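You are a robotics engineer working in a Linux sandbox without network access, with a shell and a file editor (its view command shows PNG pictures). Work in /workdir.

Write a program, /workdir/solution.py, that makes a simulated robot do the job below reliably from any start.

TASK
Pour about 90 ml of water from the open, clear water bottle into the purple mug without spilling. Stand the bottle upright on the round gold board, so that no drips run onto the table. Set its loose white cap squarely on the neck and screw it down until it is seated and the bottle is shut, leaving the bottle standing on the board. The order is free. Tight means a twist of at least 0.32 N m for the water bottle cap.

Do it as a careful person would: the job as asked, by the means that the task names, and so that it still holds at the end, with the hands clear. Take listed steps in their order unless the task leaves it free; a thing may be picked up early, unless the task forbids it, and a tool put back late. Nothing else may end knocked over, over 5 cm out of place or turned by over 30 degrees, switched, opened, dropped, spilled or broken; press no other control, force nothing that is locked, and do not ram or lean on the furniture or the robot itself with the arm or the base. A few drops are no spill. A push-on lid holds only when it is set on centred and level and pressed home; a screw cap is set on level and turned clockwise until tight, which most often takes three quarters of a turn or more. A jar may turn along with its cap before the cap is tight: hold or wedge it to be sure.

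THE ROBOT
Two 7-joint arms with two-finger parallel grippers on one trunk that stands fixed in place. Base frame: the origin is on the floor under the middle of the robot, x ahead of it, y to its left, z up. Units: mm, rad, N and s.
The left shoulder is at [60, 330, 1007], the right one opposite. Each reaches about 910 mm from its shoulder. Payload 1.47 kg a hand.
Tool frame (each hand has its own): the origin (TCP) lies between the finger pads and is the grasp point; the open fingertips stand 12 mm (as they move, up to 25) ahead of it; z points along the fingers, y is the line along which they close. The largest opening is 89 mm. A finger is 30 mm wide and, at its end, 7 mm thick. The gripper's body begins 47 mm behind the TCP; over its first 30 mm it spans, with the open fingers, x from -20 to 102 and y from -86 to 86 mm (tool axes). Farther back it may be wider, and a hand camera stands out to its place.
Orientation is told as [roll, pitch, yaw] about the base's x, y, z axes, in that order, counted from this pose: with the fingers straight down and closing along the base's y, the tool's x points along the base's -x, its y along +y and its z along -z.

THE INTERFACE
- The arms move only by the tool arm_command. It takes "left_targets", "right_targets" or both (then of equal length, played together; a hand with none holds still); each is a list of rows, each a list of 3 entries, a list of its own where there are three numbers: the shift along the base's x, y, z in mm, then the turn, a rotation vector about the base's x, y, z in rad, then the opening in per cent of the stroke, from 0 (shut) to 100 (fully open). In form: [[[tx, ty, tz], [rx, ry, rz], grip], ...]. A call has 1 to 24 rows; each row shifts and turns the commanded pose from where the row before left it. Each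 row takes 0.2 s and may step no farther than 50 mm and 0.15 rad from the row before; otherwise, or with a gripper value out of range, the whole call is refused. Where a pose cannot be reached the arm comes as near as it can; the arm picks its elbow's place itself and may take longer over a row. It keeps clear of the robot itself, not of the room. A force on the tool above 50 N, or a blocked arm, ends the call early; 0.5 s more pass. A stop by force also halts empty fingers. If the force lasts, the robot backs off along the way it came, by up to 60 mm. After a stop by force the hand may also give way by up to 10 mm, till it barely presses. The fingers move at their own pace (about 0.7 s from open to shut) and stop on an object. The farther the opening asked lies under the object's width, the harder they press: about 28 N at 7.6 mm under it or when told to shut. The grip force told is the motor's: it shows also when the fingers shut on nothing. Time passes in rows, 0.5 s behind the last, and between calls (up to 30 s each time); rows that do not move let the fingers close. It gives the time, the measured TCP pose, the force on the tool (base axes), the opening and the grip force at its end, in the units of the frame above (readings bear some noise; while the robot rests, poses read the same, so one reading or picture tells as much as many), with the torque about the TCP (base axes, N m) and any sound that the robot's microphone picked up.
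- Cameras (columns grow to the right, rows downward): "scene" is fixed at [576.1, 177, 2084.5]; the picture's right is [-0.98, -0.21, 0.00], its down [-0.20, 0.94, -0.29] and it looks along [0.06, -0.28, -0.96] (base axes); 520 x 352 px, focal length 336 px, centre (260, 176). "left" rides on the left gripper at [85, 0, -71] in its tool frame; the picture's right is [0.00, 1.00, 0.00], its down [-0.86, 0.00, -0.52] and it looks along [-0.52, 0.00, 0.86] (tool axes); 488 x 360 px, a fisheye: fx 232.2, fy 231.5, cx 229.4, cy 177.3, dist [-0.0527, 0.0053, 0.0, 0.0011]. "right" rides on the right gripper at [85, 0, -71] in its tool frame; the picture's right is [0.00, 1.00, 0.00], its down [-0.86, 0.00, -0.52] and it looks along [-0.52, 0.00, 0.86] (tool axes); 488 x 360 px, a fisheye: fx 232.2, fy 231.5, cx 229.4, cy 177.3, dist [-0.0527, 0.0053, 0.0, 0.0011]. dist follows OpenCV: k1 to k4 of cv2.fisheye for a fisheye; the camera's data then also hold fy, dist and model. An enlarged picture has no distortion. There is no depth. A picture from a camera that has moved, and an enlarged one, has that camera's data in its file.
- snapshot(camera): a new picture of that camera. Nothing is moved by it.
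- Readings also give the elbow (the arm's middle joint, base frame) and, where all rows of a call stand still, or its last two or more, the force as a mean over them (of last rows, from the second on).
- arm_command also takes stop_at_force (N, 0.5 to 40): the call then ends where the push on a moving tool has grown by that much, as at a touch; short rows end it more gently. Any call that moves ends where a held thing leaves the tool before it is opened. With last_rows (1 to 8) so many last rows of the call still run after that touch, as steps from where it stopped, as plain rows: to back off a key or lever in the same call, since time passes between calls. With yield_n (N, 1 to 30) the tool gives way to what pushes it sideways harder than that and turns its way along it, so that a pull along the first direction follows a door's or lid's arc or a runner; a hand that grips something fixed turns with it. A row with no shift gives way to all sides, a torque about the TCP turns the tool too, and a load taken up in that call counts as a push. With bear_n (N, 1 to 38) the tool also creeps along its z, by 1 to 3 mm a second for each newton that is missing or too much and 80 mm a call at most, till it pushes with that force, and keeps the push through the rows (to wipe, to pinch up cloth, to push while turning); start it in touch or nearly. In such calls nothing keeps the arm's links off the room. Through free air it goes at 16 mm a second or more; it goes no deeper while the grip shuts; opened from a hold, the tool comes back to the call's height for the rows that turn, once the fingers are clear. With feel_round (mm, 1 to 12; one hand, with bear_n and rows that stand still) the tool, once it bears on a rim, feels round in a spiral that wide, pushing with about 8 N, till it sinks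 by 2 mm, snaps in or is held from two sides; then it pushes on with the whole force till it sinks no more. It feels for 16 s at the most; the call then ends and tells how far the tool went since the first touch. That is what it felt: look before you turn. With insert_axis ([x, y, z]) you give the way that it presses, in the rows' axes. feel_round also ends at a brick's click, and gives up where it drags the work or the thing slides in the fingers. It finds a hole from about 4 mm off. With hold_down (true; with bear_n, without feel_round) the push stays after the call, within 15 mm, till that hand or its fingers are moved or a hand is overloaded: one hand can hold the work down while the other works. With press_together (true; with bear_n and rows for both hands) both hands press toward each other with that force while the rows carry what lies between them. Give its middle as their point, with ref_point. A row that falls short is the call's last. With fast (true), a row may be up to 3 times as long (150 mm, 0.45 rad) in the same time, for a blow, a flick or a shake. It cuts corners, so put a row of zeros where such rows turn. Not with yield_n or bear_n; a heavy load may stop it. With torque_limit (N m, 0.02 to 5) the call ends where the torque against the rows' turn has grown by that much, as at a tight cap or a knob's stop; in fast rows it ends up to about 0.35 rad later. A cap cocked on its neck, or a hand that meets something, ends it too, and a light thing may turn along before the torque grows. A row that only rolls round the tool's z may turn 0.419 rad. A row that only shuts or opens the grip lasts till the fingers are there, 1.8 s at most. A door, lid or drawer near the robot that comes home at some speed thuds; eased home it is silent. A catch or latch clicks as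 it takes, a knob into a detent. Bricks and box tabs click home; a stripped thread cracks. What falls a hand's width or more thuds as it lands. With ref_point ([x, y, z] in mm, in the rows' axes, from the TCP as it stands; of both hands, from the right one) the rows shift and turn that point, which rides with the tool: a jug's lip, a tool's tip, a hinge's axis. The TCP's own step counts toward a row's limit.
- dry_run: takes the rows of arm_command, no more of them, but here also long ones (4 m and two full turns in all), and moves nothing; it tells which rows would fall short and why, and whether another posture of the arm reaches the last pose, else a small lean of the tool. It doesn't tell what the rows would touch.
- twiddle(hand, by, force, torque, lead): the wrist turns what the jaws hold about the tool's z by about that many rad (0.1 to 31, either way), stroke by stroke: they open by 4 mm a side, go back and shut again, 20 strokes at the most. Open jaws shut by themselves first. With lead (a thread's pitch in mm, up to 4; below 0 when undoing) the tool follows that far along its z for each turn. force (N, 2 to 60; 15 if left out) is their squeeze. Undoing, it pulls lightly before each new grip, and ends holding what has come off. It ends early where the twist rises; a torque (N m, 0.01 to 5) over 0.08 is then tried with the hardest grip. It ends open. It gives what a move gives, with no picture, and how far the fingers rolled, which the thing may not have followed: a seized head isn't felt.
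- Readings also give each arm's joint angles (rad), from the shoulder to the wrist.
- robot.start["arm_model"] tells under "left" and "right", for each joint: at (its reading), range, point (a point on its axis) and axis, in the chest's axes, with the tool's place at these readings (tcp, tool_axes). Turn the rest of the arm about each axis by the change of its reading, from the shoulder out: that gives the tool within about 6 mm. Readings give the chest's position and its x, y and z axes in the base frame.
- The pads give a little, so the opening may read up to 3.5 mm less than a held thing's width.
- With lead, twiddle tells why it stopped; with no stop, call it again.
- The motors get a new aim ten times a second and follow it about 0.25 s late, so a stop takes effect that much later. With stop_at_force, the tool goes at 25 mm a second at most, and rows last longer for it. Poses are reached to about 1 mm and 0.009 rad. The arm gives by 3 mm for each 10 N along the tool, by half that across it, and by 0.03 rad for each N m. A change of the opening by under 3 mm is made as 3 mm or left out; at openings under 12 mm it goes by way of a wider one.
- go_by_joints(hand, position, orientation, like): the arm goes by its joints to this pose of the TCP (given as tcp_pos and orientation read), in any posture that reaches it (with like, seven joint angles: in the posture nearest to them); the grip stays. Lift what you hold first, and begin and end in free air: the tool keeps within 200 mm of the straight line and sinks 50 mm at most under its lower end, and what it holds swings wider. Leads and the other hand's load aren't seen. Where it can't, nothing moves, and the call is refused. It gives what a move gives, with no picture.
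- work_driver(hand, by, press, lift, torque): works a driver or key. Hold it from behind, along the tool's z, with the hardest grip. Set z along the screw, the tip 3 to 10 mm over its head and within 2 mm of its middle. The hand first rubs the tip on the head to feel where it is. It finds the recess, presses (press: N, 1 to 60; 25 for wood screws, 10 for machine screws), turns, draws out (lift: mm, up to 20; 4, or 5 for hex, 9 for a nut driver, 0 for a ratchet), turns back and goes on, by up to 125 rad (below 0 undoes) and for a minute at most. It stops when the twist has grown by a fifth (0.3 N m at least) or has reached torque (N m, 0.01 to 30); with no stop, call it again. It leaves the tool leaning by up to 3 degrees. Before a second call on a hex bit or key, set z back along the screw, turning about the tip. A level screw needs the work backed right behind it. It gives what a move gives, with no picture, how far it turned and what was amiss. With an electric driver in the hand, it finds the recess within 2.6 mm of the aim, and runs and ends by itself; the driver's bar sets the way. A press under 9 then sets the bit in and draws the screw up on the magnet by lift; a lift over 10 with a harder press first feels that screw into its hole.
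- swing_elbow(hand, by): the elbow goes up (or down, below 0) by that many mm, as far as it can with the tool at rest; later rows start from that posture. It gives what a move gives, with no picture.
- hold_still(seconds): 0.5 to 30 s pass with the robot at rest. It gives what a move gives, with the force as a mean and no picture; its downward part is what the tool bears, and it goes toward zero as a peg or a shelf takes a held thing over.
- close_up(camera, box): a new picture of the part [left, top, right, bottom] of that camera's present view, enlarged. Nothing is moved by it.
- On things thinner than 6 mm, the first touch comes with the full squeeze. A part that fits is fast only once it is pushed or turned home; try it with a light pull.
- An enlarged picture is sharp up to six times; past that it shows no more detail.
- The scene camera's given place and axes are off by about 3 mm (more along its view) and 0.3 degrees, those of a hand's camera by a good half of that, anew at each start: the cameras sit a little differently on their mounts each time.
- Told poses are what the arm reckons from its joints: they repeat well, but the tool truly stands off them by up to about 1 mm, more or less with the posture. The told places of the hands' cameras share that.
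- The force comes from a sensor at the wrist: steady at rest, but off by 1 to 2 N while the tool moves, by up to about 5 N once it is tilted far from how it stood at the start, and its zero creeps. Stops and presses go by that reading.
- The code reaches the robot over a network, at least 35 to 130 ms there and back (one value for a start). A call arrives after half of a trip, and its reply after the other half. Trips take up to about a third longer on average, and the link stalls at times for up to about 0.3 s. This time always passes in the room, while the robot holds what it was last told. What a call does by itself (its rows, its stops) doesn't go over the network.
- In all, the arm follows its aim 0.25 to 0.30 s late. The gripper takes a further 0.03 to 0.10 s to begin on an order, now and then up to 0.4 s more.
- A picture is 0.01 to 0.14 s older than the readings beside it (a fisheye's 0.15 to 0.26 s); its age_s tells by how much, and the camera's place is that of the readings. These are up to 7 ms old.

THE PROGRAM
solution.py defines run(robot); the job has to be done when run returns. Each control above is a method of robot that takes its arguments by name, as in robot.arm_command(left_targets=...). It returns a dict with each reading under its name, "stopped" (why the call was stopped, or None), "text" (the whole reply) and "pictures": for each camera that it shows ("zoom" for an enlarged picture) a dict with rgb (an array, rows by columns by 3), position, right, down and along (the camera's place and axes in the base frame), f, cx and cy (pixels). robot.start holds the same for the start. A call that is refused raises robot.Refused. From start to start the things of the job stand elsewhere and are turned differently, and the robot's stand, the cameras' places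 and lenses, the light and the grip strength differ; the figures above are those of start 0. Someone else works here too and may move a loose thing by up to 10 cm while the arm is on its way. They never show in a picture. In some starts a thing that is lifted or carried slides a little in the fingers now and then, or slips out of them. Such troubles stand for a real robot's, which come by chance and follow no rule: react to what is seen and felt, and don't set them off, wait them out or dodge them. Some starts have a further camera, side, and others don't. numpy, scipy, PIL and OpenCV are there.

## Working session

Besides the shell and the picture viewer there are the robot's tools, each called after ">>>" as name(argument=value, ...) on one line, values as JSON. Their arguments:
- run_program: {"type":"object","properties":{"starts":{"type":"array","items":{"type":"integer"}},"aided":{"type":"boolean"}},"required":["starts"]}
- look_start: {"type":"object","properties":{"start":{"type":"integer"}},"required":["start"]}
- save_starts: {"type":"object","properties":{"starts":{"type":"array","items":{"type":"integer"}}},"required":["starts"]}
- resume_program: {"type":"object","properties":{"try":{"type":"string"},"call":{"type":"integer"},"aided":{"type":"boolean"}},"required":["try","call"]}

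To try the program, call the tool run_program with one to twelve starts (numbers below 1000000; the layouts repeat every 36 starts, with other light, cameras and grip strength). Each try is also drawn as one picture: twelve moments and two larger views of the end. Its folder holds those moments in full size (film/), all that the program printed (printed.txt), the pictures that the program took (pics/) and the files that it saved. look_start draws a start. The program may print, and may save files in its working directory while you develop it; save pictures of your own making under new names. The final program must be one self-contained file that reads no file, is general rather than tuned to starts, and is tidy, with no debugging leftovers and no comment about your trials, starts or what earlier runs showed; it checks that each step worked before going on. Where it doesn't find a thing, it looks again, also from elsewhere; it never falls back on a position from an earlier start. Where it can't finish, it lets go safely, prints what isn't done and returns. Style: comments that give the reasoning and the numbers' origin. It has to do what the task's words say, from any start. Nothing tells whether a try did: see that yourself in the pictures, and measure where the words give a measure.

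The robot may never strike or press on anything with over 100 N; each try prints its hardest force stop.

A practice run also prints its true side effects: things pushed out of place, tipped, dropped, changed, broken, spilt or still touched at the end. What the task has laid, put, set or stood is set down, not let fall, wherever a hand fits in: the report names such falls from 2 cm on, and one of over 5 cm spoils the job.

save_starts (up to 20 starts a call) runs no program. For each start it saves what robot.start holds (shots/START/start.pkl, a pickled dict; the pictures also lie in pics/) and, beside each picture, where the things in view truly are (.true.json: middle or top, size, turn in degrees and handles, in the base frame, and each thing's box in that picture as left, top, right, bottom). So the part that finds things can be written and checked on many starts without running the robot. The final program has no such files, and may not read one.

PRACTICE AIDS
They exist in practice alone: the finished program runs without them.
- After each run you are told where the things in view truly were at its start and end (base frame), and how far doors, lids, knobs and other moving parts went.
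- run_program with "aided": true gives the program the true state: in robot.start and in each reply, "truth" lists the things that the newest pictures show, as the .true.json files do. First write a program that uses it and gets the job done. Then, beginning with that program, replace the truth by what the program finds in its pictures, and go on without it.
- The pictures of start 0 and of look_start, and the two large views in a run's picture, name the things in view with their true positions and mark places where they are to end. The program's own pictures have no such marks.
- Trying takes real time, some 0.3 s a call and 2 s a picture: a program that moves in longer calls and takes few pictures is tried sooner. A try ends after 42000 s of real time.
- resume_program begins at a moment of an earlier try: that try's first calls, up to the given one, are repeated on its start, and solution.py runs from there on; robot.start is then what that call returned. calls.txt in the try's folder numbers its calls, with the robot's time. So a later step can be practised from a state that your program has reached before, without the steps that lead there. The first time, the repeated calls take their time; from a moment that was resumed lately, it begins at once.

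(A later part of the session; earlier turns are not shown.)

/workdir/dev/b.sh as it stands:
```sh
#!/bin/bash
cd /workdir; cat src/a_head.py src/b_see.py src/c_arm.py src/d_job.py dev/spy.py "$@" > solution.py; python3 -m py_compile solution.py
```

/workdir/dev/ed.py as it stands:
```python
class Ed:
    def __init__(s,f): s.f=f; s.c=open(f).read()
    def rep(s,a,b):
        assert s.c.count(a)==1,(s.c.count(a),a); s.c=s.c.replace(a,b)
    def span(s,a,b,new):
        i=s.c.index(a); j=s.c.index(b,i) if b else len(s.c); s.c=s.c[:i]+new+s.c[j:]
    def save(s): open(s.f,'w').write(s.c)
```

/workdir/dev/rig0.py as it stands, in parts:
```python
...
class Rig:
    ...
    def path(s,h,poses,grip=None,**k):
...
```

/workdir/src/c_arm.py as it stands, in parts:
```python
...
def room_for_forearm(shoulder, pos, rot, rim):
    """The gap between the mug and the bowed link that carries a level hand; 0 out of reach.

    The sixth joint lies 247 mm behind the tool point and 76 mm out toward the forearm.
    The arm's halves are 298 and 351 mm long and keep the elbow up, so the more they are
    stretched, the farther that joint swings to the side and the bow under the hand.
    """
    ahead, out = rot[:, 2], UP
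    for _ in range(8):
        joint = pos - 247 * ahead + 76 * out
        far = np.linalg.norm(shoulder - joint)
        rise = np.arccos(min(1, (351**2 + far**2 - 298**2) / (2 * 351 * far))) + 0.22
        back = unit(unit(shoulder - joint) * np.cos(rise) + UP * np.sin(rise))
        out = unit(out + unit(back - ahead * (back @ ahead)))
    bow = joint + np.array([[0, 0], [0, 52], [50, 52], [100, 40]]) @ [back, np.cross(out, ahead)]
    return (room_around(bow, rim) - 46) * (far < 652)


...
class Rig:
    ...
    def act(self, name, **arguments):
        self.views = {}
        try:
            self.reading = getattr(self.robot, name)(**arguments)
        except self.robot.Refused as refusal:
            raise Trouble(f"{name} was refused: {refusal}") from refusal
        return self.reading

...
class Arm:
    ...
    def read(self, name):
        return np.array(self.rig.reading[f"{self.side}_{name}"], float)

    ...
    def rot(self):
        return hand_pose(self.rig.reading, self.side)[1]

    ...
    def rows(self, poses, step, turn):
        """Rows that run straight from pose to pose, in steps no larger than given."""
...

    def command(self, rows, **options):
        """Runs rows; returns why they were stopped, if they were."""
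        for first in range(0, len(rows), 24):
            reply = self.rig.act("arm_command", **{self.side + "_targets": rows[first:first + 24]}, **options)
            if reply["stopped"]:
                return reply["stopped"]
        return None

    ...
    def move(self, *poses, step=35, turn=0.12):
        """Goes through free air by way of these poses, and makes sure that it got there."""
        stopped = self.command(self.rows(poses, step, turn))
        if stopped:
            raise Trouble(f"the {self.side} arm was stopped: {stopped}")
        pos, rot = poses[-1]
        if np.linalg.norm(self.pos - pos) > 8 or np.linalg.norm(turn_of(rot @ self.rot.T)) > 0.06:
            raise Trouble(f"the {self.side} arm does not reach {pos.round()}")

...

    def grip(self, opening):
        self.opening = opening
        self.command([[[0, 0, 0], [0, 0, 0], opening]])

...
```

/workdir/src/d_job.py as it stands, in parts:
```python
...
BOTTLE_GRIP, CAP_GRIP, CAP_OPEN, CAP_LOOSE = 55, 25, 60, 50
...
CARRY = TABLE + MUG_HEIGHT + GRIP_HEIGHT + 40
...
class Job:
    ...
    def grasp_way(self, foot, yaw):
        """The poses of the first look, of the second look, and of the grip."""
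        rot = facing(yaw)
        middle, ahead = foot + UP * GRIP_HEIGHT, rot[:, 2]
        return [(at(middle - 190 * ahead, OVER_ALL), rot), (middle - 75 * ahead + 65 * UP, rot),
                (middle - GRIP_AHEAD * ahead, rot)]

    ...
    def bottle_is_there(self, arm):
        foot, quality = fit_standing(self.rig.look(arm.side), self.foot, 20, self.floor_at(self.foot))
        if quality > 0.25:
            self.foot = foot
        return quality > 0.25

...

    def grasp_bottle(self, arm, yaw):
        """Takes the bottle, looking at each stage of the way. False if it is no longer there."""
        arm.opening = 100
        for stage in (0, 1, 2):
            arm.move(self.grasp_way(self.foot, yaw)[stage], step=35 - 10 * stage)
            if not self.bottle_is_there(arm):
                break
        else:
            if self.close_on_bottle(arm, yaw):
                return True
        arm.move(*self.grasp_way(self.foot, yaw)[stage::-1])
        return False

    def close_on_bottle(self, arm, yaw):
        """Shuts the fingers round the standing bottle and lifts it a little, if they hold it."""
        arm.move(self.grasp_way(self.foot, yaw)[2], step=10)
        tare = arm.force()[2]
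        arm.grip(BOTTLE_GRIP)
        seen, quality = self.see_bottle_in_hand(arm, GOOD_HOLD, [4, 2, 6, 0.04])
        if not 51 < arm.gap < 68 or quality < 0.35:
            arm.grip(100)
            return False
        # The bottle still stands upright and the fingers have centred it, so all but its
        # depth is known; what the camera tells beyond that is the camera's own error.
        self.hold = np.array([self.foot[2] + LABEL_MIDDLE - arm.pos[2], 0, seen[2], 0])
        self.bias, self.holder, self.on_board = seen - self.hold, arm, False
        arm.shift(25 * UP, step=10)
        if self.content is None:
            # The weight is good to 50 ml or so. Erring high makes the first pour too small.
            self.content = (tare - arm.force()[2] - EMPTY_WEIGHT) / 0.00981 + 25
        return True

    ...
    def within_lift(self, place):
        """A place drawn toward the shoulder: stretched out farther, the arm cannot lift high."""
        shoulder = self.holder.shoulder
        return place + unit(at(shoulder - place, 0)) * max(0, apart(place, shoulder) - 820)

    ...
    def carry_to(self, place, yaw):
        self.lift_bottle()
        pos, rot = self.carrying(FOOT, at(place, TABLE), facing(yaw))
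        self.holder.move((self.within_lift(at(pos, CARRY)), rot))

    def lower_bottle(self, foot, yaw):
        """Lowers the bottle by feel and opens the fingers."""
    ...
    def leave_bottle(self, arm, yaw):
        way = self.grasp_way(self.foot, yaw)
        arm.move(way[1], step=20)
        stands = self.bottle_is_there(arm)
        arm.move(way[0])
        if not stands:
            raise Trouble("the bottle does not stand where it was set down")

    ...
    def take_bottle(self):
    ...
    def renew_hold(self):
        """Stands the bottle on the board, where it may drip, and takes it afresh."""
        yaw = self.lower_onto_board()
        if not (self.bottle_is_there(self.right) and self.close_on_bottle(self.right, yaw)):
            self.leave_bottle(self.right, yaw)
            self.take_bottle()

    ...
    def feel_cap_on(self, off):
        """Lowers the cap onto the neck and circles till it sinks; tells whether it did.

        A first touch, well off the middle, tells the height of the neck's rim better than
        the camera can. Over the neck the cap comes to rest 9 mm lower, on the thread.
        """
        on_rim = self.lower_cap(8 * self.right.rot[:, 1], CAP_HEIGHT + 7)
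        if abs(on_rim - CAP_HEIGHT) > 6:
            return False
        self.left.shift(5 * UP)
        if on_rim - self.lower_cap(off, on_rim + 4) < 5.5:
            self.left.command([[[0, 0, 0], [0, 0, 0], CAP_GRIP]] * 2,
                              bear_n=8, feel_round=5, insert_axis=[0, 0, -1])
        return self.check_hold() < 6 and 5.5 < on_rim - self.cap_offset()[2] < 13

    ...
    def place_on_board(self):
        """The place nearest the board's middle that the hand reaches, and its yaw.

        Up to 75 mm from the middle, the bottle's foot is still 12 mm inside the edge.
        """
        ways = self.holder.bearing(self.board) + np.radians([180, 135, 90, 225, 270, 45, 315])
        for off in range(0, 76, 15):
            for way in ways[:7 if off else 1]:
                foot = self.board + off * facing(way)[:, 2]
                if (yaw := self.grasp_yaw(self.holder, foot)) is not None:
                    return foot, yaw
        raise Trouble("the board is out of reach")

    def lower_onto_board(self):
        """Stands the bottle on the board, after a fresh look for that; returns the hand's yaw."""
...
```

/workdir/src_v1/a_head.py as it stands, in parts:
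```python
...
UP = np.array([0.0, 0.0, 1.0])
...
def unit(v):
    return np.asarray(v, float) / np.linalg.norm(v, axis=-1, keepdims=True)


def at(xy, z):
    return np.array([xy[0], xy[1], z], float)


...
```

```bash
cd /workdir && python3 - <<'E'
import sys; sys.path.insert(0,'dev')
from ed import Ed
e=Ed('src/c_arm.py'); rep,span=e.rep,e.span
rep('''        """Goes through free air by way of these poses, and makes sure that it got there."""
        stopped = self.command(self.rows(poses, step, turn))
''','''        """Goes through free air by way of these poses, and makes sure that it got there.

        Two still rows end the move, as a hand camera's picture is up to 0.26 s old.
        """
        stopped = self.command(self.rows(poses, step, turn) + self.still(2))
''')
rep('''    def command(self, rows''','''    def still(self, count):
        return [[[0, 0, 0], [0, 0, 0], self.opening]] * count

    def command(self, rows''')
rep('''        self.command([[[0, 0, 0], [0, 0, 0], opening]])''','''        self.command(self.still(1))''')
rep('''    def grip(self, opening):''','''    def raise_elbow(self):
        """Near its limits the arm lets the elbow drift aside, which lays the forearm low."""
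        line = unit(self.pos - 247 * self.rot[:, 2] + 50 * UP - self.shoulder)
        elbow = self.read("elbow") - self.shoulder
        if unit(elbow - line * (elbow @ line)) @ unit(UP - line * line[2]) < np.cos(0.7):
            self.rig.act("swing_elbow", hand=self.side, by=400)

    def grip(self, opening):''')
rep('''the farther that joint swings to the side and the bow under the hand.
''','''the farther that joint swings to the side and the bow under the hand.
    Within 12 mm of the full stretch the elbow no longer stays up.
''')
rep('(far < 652)','(far < 637)')
e.save()
e=Ed('src/d_job.py'); rep,span=e.rep,e.span
rep('''        self.holder.move((self.within_lift(at(pos, CARRY)), rot))
''','''        self.holder.move((self.within_lift(at(pos, CARRY)), rot))
        self.holder.raise_elbow()
''')
rep('''            self.left.command([[[0, 0, 0], [0, 0, 0], CAP_GRIP]] * 2,
                              bear_n=8, feel_round=5, insert_axis=[0, 0, -1])''','''            self.left.command(self.left.still(2), bear_n=8, feel_round=5, insert_axis=[0, 0, -1])''')
span('    def grasp_bottle(self','    def close_on_bottle','''    def grasp_bottle(self, arm, yaw, stages=(0, 1, 2)):
        """Takes the bottle, looking at each stage of the way. False if it is no longer there."""
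        arm.opening = 100
        for stage in stages:
            arm.move(self.grasp_way(self.foot, yaw)[stage], step=35 - 10 * stage)
            if not self.bottle_is_there(arm):
                break
        else:
            if self.close_on_bottle(arm, yaw):
                return True
        arm.move(*self.grasp_way(self.foot, yaw)[stage::-1])
        return False

''')
rep('''        yaw = self.lower_onto_board()
        if not (self.bottle_is_there(self.right) and self.close_on_bottle(self.right, yaw)):
            self.leave_bottle(self.right, yaw)
            self.take_bottle()''','''        if not self.grasp_bottle(self.right, self.lower_onto_board(), stages=(1, 2)):
            self.take_bottle()''')
rep('''        Up to 75 mm from the middle, the bottle's foot is still 12 mm inside the edge.''','''        Up to 78 mm from the middle, the bottle's foot is still 10 mm inside the edge.''')
rep('range(0, 76, 15)','range(0, 79, 13)')
e.save()
E
dev/b.sh dev/x5.py
```

```text
(no output)
```

>>> run_program(starts=[15,8,5,9,10,11,12,13], aided=true)

```text
start 15: the program ran to its end; ended at 303 s after 186 calls; force stops 0; side effects: none; picture: runs/020_start15/film.png
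truly, at the start (base frame, mm): water bottle middle [699.0, 218.0, 1006.0], turned 58.0 degrees; purple mug middle [473.0, -173.0, 946.0], turned 71.0 degrees; gold cake board middle [901.0, -58.0, 901.0], turned -78.0 degrees; water bottle cap middle [538.0, -68.0, 907.0], turned 0.0 degrees
truly, at the end (base frame, mm): water bottle middle [904.0, -60.0, 1009.0], turned 43.0 degrees; purple mug middle [473.0, -174.0, 946.0], turned 71.0 degrees; gold cake board middle [901.0, -58.0, 901.0], turned -79.0 degrees; water bottle cap middle [904.0, -60.0, 1110.0], turned 10.0 degrees; shaker lid middle [285.0, 830.0, 1093.0], turned 0.0 degrees
truly, parts that move: gas lighter trigger slides from 0 (shut) to 6 (open) mm: -0 at the start, -0 to -0 on the way, -0 at the end
TROUBLE 114 the right arm was stopped: stopped in row 4 (right hand): the arm was blocked (forearm on something outside); the commanded pose is now the measured one
W 0 35 78 88 RENEW | S 10.6 10.4 [2.  0.5 0.6]ok | tw 4.59 | H [ 7.7  1.8 -1.7] q0.26 e2.0 DONE

start 8: the program ran to its end; ended at 227 s after 138 calls; force stops 0; side effects: none; picture: runs/020_start8/film.png
truly, at the start (base frame, mm): water bottle middle [665.0, 185.0, 1006.0], turned 3.0 degrees; purple mug middle [553.0, -398.0, 946.0], turned -5.0 degrees; gold cake board middle [954.0, -196.0, 901.0], turned -162.0 degrees
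truly, at the end (base frame, mm): water bottle middle [935.0, -202.0, 1009.0], turned -18.0 degrees; purple mug middle [553.0, -398.0, 946.0], turned -5.0 degrees; gold cake board middle [954.0, -196.0, 901.0], turned -162.0 degrees; water bottle cap middle [935.0, -202.0, 1110.0], turned 69.0 degrees
truly, parts that move: gas lighter trigger slides from 0 (shut) to 6 (open) mm: -0 at the start, -0 to -0 on the way, -0 at the end
W 0 26 65 94 RENEW | S 13.4 13.5 [5.  0.2 0.6]ok | tw 4.66 | H [14.3  4.4  0.1] q0.29 e4.5 DONE

start 5: the program ran to its end; ended at 216 s after 160 calls; force stops 0; side effects: none; picture: runs/020_start5/film.png
truly, at the start (base frame, mm): water bottle middle [914.0, 168.0, 1006.0], turned 122.0 degrees; purple mug middle [333.0, -92.0, 946.0], turned 156.0 degrees; gold cake board middle [897.0, -124.0, 901.0], turned -39.0 degrees; water bottle cap middle [544.0, 137.0, 907.0], turned -45.0 degrees
truly, at the end (base frame, mm): water bottle middle [897.0, -122.0, 1009.0], turned 90.0 degrees; purple mug middle [333.0, -92.0, 946.0], turned 156.0 degrees; gold cake board middle [897.0, -124.0, 901.0], turned -39.0 degrees; water bottle cap middle [897.0, -122.0, 1110.0], turned 12.0 degrees
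truly, parts that move: gas lighter trigger slides from 0 (shut) to 6 (open) mm: -0 at the start, -0 to -0 on the way, -0 at the end
W 0 35 77 90 | S 13.3 4.8 [ 5.2  0.4 -0.3]ok | tw 4.71 | H [15.8  3.6  0.7] q0.55 e1.6 DONE

start 9: the program ran to its end; ended at 174 s after 108 calls; force stops 0; side effects: none; picture: runs/020_start9/film.png
truly, at the start (base frame, mm): water bottle middle [559.0, 18.0, 1006.0], turned -20.0 degrees; purple mug middle [715.0, -512.0, 946.0], turned -69.0 degrees; gold cake board middle [911.0, -122.0, 901.0], turned -161.0 degrees
truly, at the end (base frame, mm): water bottle middle [913.0, -120.0, 1009.0], turned -38.0 degrees; purple mug middle [715.0, -512.0, 946.0], turned -69.0 degrees; gold cake board middle [911.0, -122.0, 901.0], turned -161.0 degrees; water bottle cap middle [913.0, -120.0, 1110.0], turned 86.0 degrees; shaker cup middle [335.0, 780.0, 1005.0], turned 0.0 degrees
truly, parts that move: gas lighter trigger slides from 0 (shut) to 6 (open) mm: -0 at the start, -0 to -0 on the way, -0 at the end
W 0 29 77 91 | S 12.8 4.4 [ 4.6 -0.2 -1. ]ok | tw 4.68 | H [ 3.9  3.2 -2.6] q0.62 e1.4 DONE

start 10: the program ran to its end; ended at 178 s after 108 calls; force stops 0; side effects: none; picture: runs/020_start10/film.png
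truly, at the start (base frame, mm): water bottle middle [580.0, 161.0, 1006.0], turned -133.0 degrees; purple mug middle [564.0, -497.0, 946.0], turned -153.0 degrees; gold cake board middle [854.0, -59.0, 901.0], turned -108.0 degrees; water bottle cap middle [588.0, -118.0, 907.0], turned 0.0 degrees
truly, at the end (base frame, mm): water bottle middle [852.0, -60.0, 1009.0], turned -162.0 degrees; purple mug middle [564.0, -497.0, 946.0], turned -153.0 degrees; gold cake board middle [854.0, -59.0, 901.0], turned -108.0 degrees; water bottle cap middle [852.0, -60.0, 1110.0], turned 75.0 degrees; shaker lid middle [335.0, 780.0, 1093.0], turned 0.0 degrees; shaker cup middle [335.0, 780.0, 1005.0], turned 0.0 degrees
truly, parts that move: gas lighter trigger slides from 0 (shut) to 6 (open) mm: -0 at the start, -0 to -0 on the way, -0 at the end
W 0 0 51 86 | S 12.7 4.6 [ 4.7 -0.6  0.5]ok | tw 4.71 | H [12.3  6.2 -0.4] q0.62 e2.8 DONE

start 11: the program ran to its end; ended at 204 s after 123 calls; force stops 0; side effects: none; picture: runs/020_start11/film.png
truly, at the start (base frame, mm): water bottle middle [628.0, 270.0, 1006.0], turned 90.0 degrees; purple mug middle [876.0, -365.0, 946.0], turned -113.0 degrees; gold cake board middle [758.0, -27.0, 901.0], turned -83.0 degrees; water bottle cap middle [588.0, -68.0, 907.0], turned 0.0 degrees
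truly, at the end (base frame, mm): water bottle middle [753.0, -111.0, 1009.0], turned 69.0 degrees; purple mug middle [876.0, -365.0, 946.0], turned -113.0 degrees; gold cake board middle [752.0, -117.0, 901.0], turned -84.0 degrees; water bottle cap middle [753.0, -111.0, 1110.0], turned 70.0 degrees; shaker lid middle [335.0, 830.0, 1093.0], turned 0.0 degrees
truly, parts that move: gas lighter trigger slides from 0 (shut) to 6 (open) mm: -0 at the start, -0 to -0 on the way, -0 at the end
W 0 31 79 84 92 | S 13.2 4.8 [5.4 0.1 0.4]ok | tw 4.57 | H [-1.9 -0.6 -6.1] q0.46 e2.5 DONE

start 12: the program ran to its end; ended at 289 s after 193 calls; force stops 0; side effects: none; picture: runs/020_start12/film.png
truly, at the start (base frame, mm): water bottle middle [525.0, 244.0, 1006.0], turned 48.0 degrees; purple mug middle [865.0, -465.0, 946.0], turned -91.0 degrees; gold cake board middle [724.0, 62.0, 901.0], turned 87.0 degrees; water bottle cap middle [588.0, -118.0, 907.0], turned 0.0 degrees
truly, at the end (base frame, mm): water bottle middle [722.0, 65.0, 1009.0], turned 31.0 degrees; purple mug middle [865.0, -465.0, 946.0], turned -91.0 degrees; gold cake board middle [724.0, 62.0, 901.0], turned 87.0 degrees; water bottle cap middle [722.0, 65.0, 1110.0], turned 102.0 degrees; shaker lid middle [335.0, 780.0, 1093.0], turned 0.0 degrees; shaker cup middle [335.0, 780.0, 1005.0], turned 0.0 degrees
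truly, parts that move: gas lighter trigger slides from 0 (shut) to 6 (open) mm: -0 at the start, -0 to -0 on the way, -0 at the end
TROUBLE 93 the cap does not go over the neck
W 0 50 88 | S 6.1 [6.  8.3 0.2]NO 5.7 [ 5.6  8.5 -0.6]NO 6.1 [6.  8.  0.1]NO 5.6 [ 5.6  9.  -1.3]NO 5.8 [ 5.8  8.9 -0.1]NO 5.9 [ 5.8  8.5 -0.6]NO 13.5 4.8 [ 5.3 -0.3 -0.2]ok | tw 4.68 | H [ 0.8  0.9 -3.7] q0.60 e1.5 DONE

start 13: the program ran to its end; ended at 189 s after 110 calls; force stops 0; side effects: none; picture: runs/020_start13/film.png
truly, at the start (base frame, mm): water bottle middle [535.0, 346.0, 1006.0], turned -109.0 degrees; purple mug middle [842.0, -376.0, 946.0], turned -24.0 degrees; gold cake board middle [677.0, 49.0, 901.0], turned 148.0 degrees; water bottle cap middle [538.0, -168.0, 907.0], turned 0.0 degrees
truly, at the end (base frame, mm): water bottle middle [680.0, 49.0, 1009.0], turned -123.0 degrees; purple mug middle [842.0, -376.0, 946.0], turned -24.0 degrees; gold cake board middle [677.0, 49.0, 901.0], turned 148.0 degrees; water bottle cap middle [680.0, 49.0, 1110.0], turned 106.0 degrees; shaker lid middle [285.0, 730.0, 1093.0], turned 0.0 degrees; shaker cup middle [285.0, 730.0, 1005.0], turned 0.0 degrees
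truly, parts that move: gas lighter trigger slides from 0 (shut) to 6 (open) mm: -0 at the start, -0 to -0 on the way, -0 at the end
W 0 35 80 88 | S 12.7 12.6 [ 3.1 -1.4  0.6]ok | tw 4.61 | H [ 9.1  2.4 -3.1] q0.63 e2.6 DONE
```

```bash
cd /workdir; wc -l src/*.py; cat src/a_head.py src/c_arm.py
```

```text
   61 src/a_head.py
  265 src/b_see.py
  195 src/c_arm.py
  666 src/d_job.py
   15 src/e_run.py
 1202 total
"""Pour 90 ml from the bottle into the mug, cap the bottle, stand it on the board.

The right hand holds the bottle from the side throughout; the left hand brings the
cap. Things are found by matching their round edges in the pictures, and are looked
at again just before they are touched. Units: mm, rad, N, s, ml.
"""
import warnings

import cv2
import numpy as np
from scipy.spatial.transform import Rotation

UP = np.array([0.0, 0.0, 1.0])

# Sizes of the work place and of the things, as measured. Heights count from the foot.
TABLE = 900.0
BOARD_RADIUS, BOARD_THICK = 120.0, 3.0
MUG_HEIGHT, MUG_INNER, MUG_OUTER = 91.0, 34.6, 38.7
HANDLE_REACH, HANDLE_TOP = 77.0, 82.0
CAP_RADIUS, CAP_HEIGHT = 16.0, 14.0
BOTTLE_HEIGHT, NECK_RADIUS, LABEL_RADIUS = 211.5, 13.5, 32.5
BANDS = ((104.5, 109.0), (141.1, 145.5))  # the label's two orange bands, from and to
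LABEL_MIDDLE = 125.0


class Trouble(Exception):
    """The job cannot go on as planned; the text tells why."""


# ---------------------------------------------------------------- geometry

def unit(v):
    return np.asarray(v, float) / np.linalg.norm(v, axis=-1, keepdims=True)


def at(xy, z):
    return np.array([xy[0], xy[1], z], float)


def apart(a, b):
    """Distance as seen from above."""
    return float(np.hypot(a[0] - b[0], a[1] - b[1]))


def turned(vector):
    return Rotation.from_rotvec(vector).as_matrix()


def turn_of(matrix):
    return Rotation.from_matrix(matrix).as_rotvec()


def facing(yaw, pitch=0.0, roll=0.0):
    """Tool axes (columns): fingers along yaw, pitched down, then rolled to the right.

    With neither pitch nor roll the fingers lie level and the camera is on top.
    """
    level = np.array([[0.0, 0.0, 1.0], [0.0, -1.0, 0.0], [1.0, 0.0, 0.0]])
    return Rotation.from_euler("ZYX", [yaw, pitch, roll]).as_matrix() @ level


# ---------------------------------------------------------------- the robot

# Roll, pitch and yaw are told from the pose with the fingers down and tool x to the rear.
ZERO_POSE = np.diag([-1.0, 1.0, -1.0])

# Joint angles that name the two postures. With level fingers the wrist is turned over,
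# as its sixth joint would else hang 76 mm under the tool's axis and touch the table.
# The left arm's joints count the other way round, and both hands come from the right.
FROM_ABOVE = np.array([0.0, -0.3, 0.0, 1.5, 0.0, 1.7, 0.0])
FROM_SIDE = {"right": np.array([0.2, -0.5, -0.1, 2.5, 2.0, 0.8, -2.1]),
             "left": np.array([0.0, -0.5, 0.1, 2.5, -2.0, 0.8, 2.1])}

CAMERA = np.array([85.0, 0.0, -71.0])  # a hand camera's drawn place in the tool frame

# The hand's outline in the tool frame: fingers, their links, the camera, then the wrist.
HAND = np.array(
    [(x, y, 15) for x in (-15, 15) for y in (-50, 0, 50)]
    + [(x, y, z) for x in (-20, 20) for y in (-86, -45, 0, 45, 86) for z in (-47, -77)]
    + [(x, y, z) for x in (60, 102) for y in (-20, 20) for z in (-47, -77)]
    + [(x, y, z) for x, y, _ in 52 * circle(12) for z in range(-100, -321, -30)], float)


def room_around(points, rim):
    """The gap between these points and the mug, whichever way its handle points."""
    out, high = np.linalg.norm(points[:, :2] - rim[:2], axis=1), points[:, 2] - TABLE
    return min(np.hypot(np.maximum(out - radius, 0), np.maximum(high - top, 0)).min()
               for radius, top in ((MUG_OUTER, MUG_HEIGHT), (HANDLE_REACH, HANDLE_TOP)))


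def room_for_hand(pos, rot, rim):
    return room_around(pos + HAND @ rot.T, rim)


def room_for_forearm(shoulder, pos, rot, rim):
    """The gap between the mug and the bowed link that carries a level hand; 0 out of reach.

    The sixth joint lies 247 mm behind the tool point and 76 mm out toward the forearm.
    The arm's halves are 298 and 351 mm long and keep the elbow up, so the more they are
    stretched, the farther that joint swings to the side and the bow under the hand.
    Within 12 mm of the full stretch the elbow no longer stays up.
    """
    ahead, out = rot[:, 2], UP
    for _ in range(8):
        joint = pos - 247 * ahead + 76 * out
        far = np.linalg.norm(shoulder - joint)
        rise = np.arccos(min(1, (351**2 + far**2 - 298**2) / (2 * 351 * far))) + 0.22
        back = unit(unit(shoulder - joint) * np.cos(rise) + UP * np.sin(rise))
        out = unit(out + unit(back - ahead * (back @ ahead)))
    bow = joint + np.array([[0, 0], [0, 52], [50, 52], [100, 40]]) @ [back, np.cross(out, ahead)]
    return (room_around(bow, rim) - 46) * (far < 637)


def hand_pose(reading, side):
    angles = reading[side + "_orientation"]
    return (np.array(reading[side + "_tcp_pos"], float),
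            Rotation.from_euler("xyz", angles).as_matrix() @ ZERO_POSE)


class Rig:
    """The robot's calls, its newest readings, and the pictures since it last moved."""

    def __init__(self, robot):
        self.robot, self.reading, self.views = robot, robot.start, {}
        self.mounts = {side: self.find_mount(side) for side in ("left", "right")}

    def find_mount(self, side):
        """A hand camera's true place in the tool frame, from where it sees its own fingers."""
        pos, rot = hand_pose(self.reading, side)
        view = View(self.reading["pictures"][side], pos + rot @ CAMERA)
        shift, quality = fit_fingers(view, pos, rot, self.reading[side + "_finger_gap"])
        return CAMERA - shift * (quality > 0.45)

    def act(self, name, **arguments):
        self.views = {}
        try:
            self.reading = getattr(self.robot, name)(**arguments)
        except self.robot.Refused as refusal:
            raise Trouble(f"{name} was refused: {refusal}") from refusal
        return self.reading

    def look(self, camera):
        if camera not in self.views:
            position = None
            if camera in self.mounts:
                pos, rot = hand_pose(self.reading, camera)
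                position = pos + rot @ self.mounts[camera]
            self.views[camera] = View(self.robot.snapshot(camera=camera)["pictures"][camera], position)
        return self.views[camera]

    def look_closely(self, camera, point, radius):
        """An enlarged view of so much around a point, or the whole view if there is none."""
        view = self.look(camera)
        if not view.shows(point):
            return view
        (u, v), half = view.project(point), max(radius / view.grain(point), 30)
        box = np.clip([u - half, v - half, u + half, v + half], 0, [view.width, view.height] * 2)
        reply = self.robot.close_up(camera=camera, box=[int(b) for b in box])
        close = View(reply["pictures"]["zoom"], view.position)
        # Toward a fisheye's edge the straightened picture grows wide and coarse.
        return close if close.grain(point) < view.grain(point) else view


class Arm:
    def __init__(self, rig, side):
        self.rig, self.side, self.opening = rig, side, 100
        start = rig.reading
        self.shoulder = (np.array(start["chest position"])
                         + np.array(start["arm_model"][side]["point"][0]) @ start["chest axes"])

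    def read(self, name):
        return np.array(self.rig.reading[f"{self.side}_{name}"], float)

    @property
    def pos(self):
        return hand_pose(self.rig.reading, self.side)[0]

    @property
    def rot(self):
        return hand_pose(self.rig.reading, self.side)[1]

    @property
    def gap(self):
        return float(self.read("finger_gap"))

    def bearing(self, point):
        return float(np.arctan2(point[1] - self.shoulder[1], point[0] - self.shoulder[0]))

    def rows(self, poses, step, turn):
        """Rows that run straight from pose to pose, in steps no larger than given."""
        pos, rot, rows = self.pos, self.rot, []
        for next_pos, next_rot in poses:
            shift, spin = next_pos - pos, turn_of(next_rot @ rot.T)
            n = int(max(1, np.ceil(np.linalg.norm(shift) / step), np.ceil(np.linalg.norm(spin) / turn)))
            rows += [[(shift / n).tolist(), (spin / n).tolist(), self.opening]] * n
            pos, rot = next_pos, next_rot
        return rows

    def still(self, count):
        return [[[0, 0, 0], [0, 0, 0], self.opening]] * count

    def command(self, rows, **options):
        """Runs rows; returns why they were stopped, if they were."""
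        for first in range(0, len(rows), 24):
            reply = self.rig.act("arm_command", **{self.side + "_targets": rows[first:first + 24]}, **options)
            if reply["stopped"]:
                return reply["stopped"]
        return None

    def reaches(self, *poses):
        reply = self.rig.robot.dry_run(**{self.side + "_targets": self.rows(poses, 4000, 4)})
        return not any("fall short" in key for key in reply)

    def move(self, *poses, step=35, turn=0.12):
        """Goes through free air by way of these poses, and makes sure that it got there.

        Two still rows end the move, as a hand camera's picture is up to 0.26 s old.
        """
        stopped = self.command(self.rows(poses, step, turn) + self.still(2))
        if stopped:
            raise Trouble(f"the {self.side} arm was stopped: {stopped}")
        pos, rot = poses[-1]
        if np.linalg.norm(self.pos - pos) > 8 or np.linalg.norm(turn_of(rot @ self.rot.T)) > 0.06:
            raise Trouble(f"the {self.side} arm does not reach {pos.round()}")

    def shift(self, by, step=35):
        self.move((self.pos + by, self.rot), step=step)

    def touch(self, pos, rot, force):
        """Goes toward a pose at touching speed; tells whether it met something."""
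        return self.command(self.rows([(pos, rot)], 4, 0.05), stop_at_force=force) is not None

    def change_posture(self, pos, rot, like):
        with warnings.catch_warnings():
            warnings.simplefilter("ignore")  # level fingers are at the angles' pole, which does no harm
            angles = Rotation.from_matrix(rot @ ZERO_POSE).as_euler("xyz")
        self.rig.act("go_by_joints", hand=self.side, position=pos.tolist(),
                     orientation=angles.tolist(), like=like.tolist())

    def raise_elbow(self):
        """Near its limits the arm lets the elbow drift aside, which lays the forearm low."""
        line = unit(self.pos - 247 * self.rot[:, 2] + 50 * UP - self.shoulder)
        elbow = self.read("elbow") - self.shoulder
        if unit(elbow - line * (elbow @ line)) @ unit(UP - line * line[2]) < np.cos(0.7):
            self.rig.act("swing_elbow", hand=self.side, by=400)

    def grip(self, opening):
        self.opening = opening
        self.command(self.still(1))

    def force(self):
        """The force on the tool at rest."""
        self.rig.act("hold_still", seconds=0.8)
        return self.read("mean force")
```

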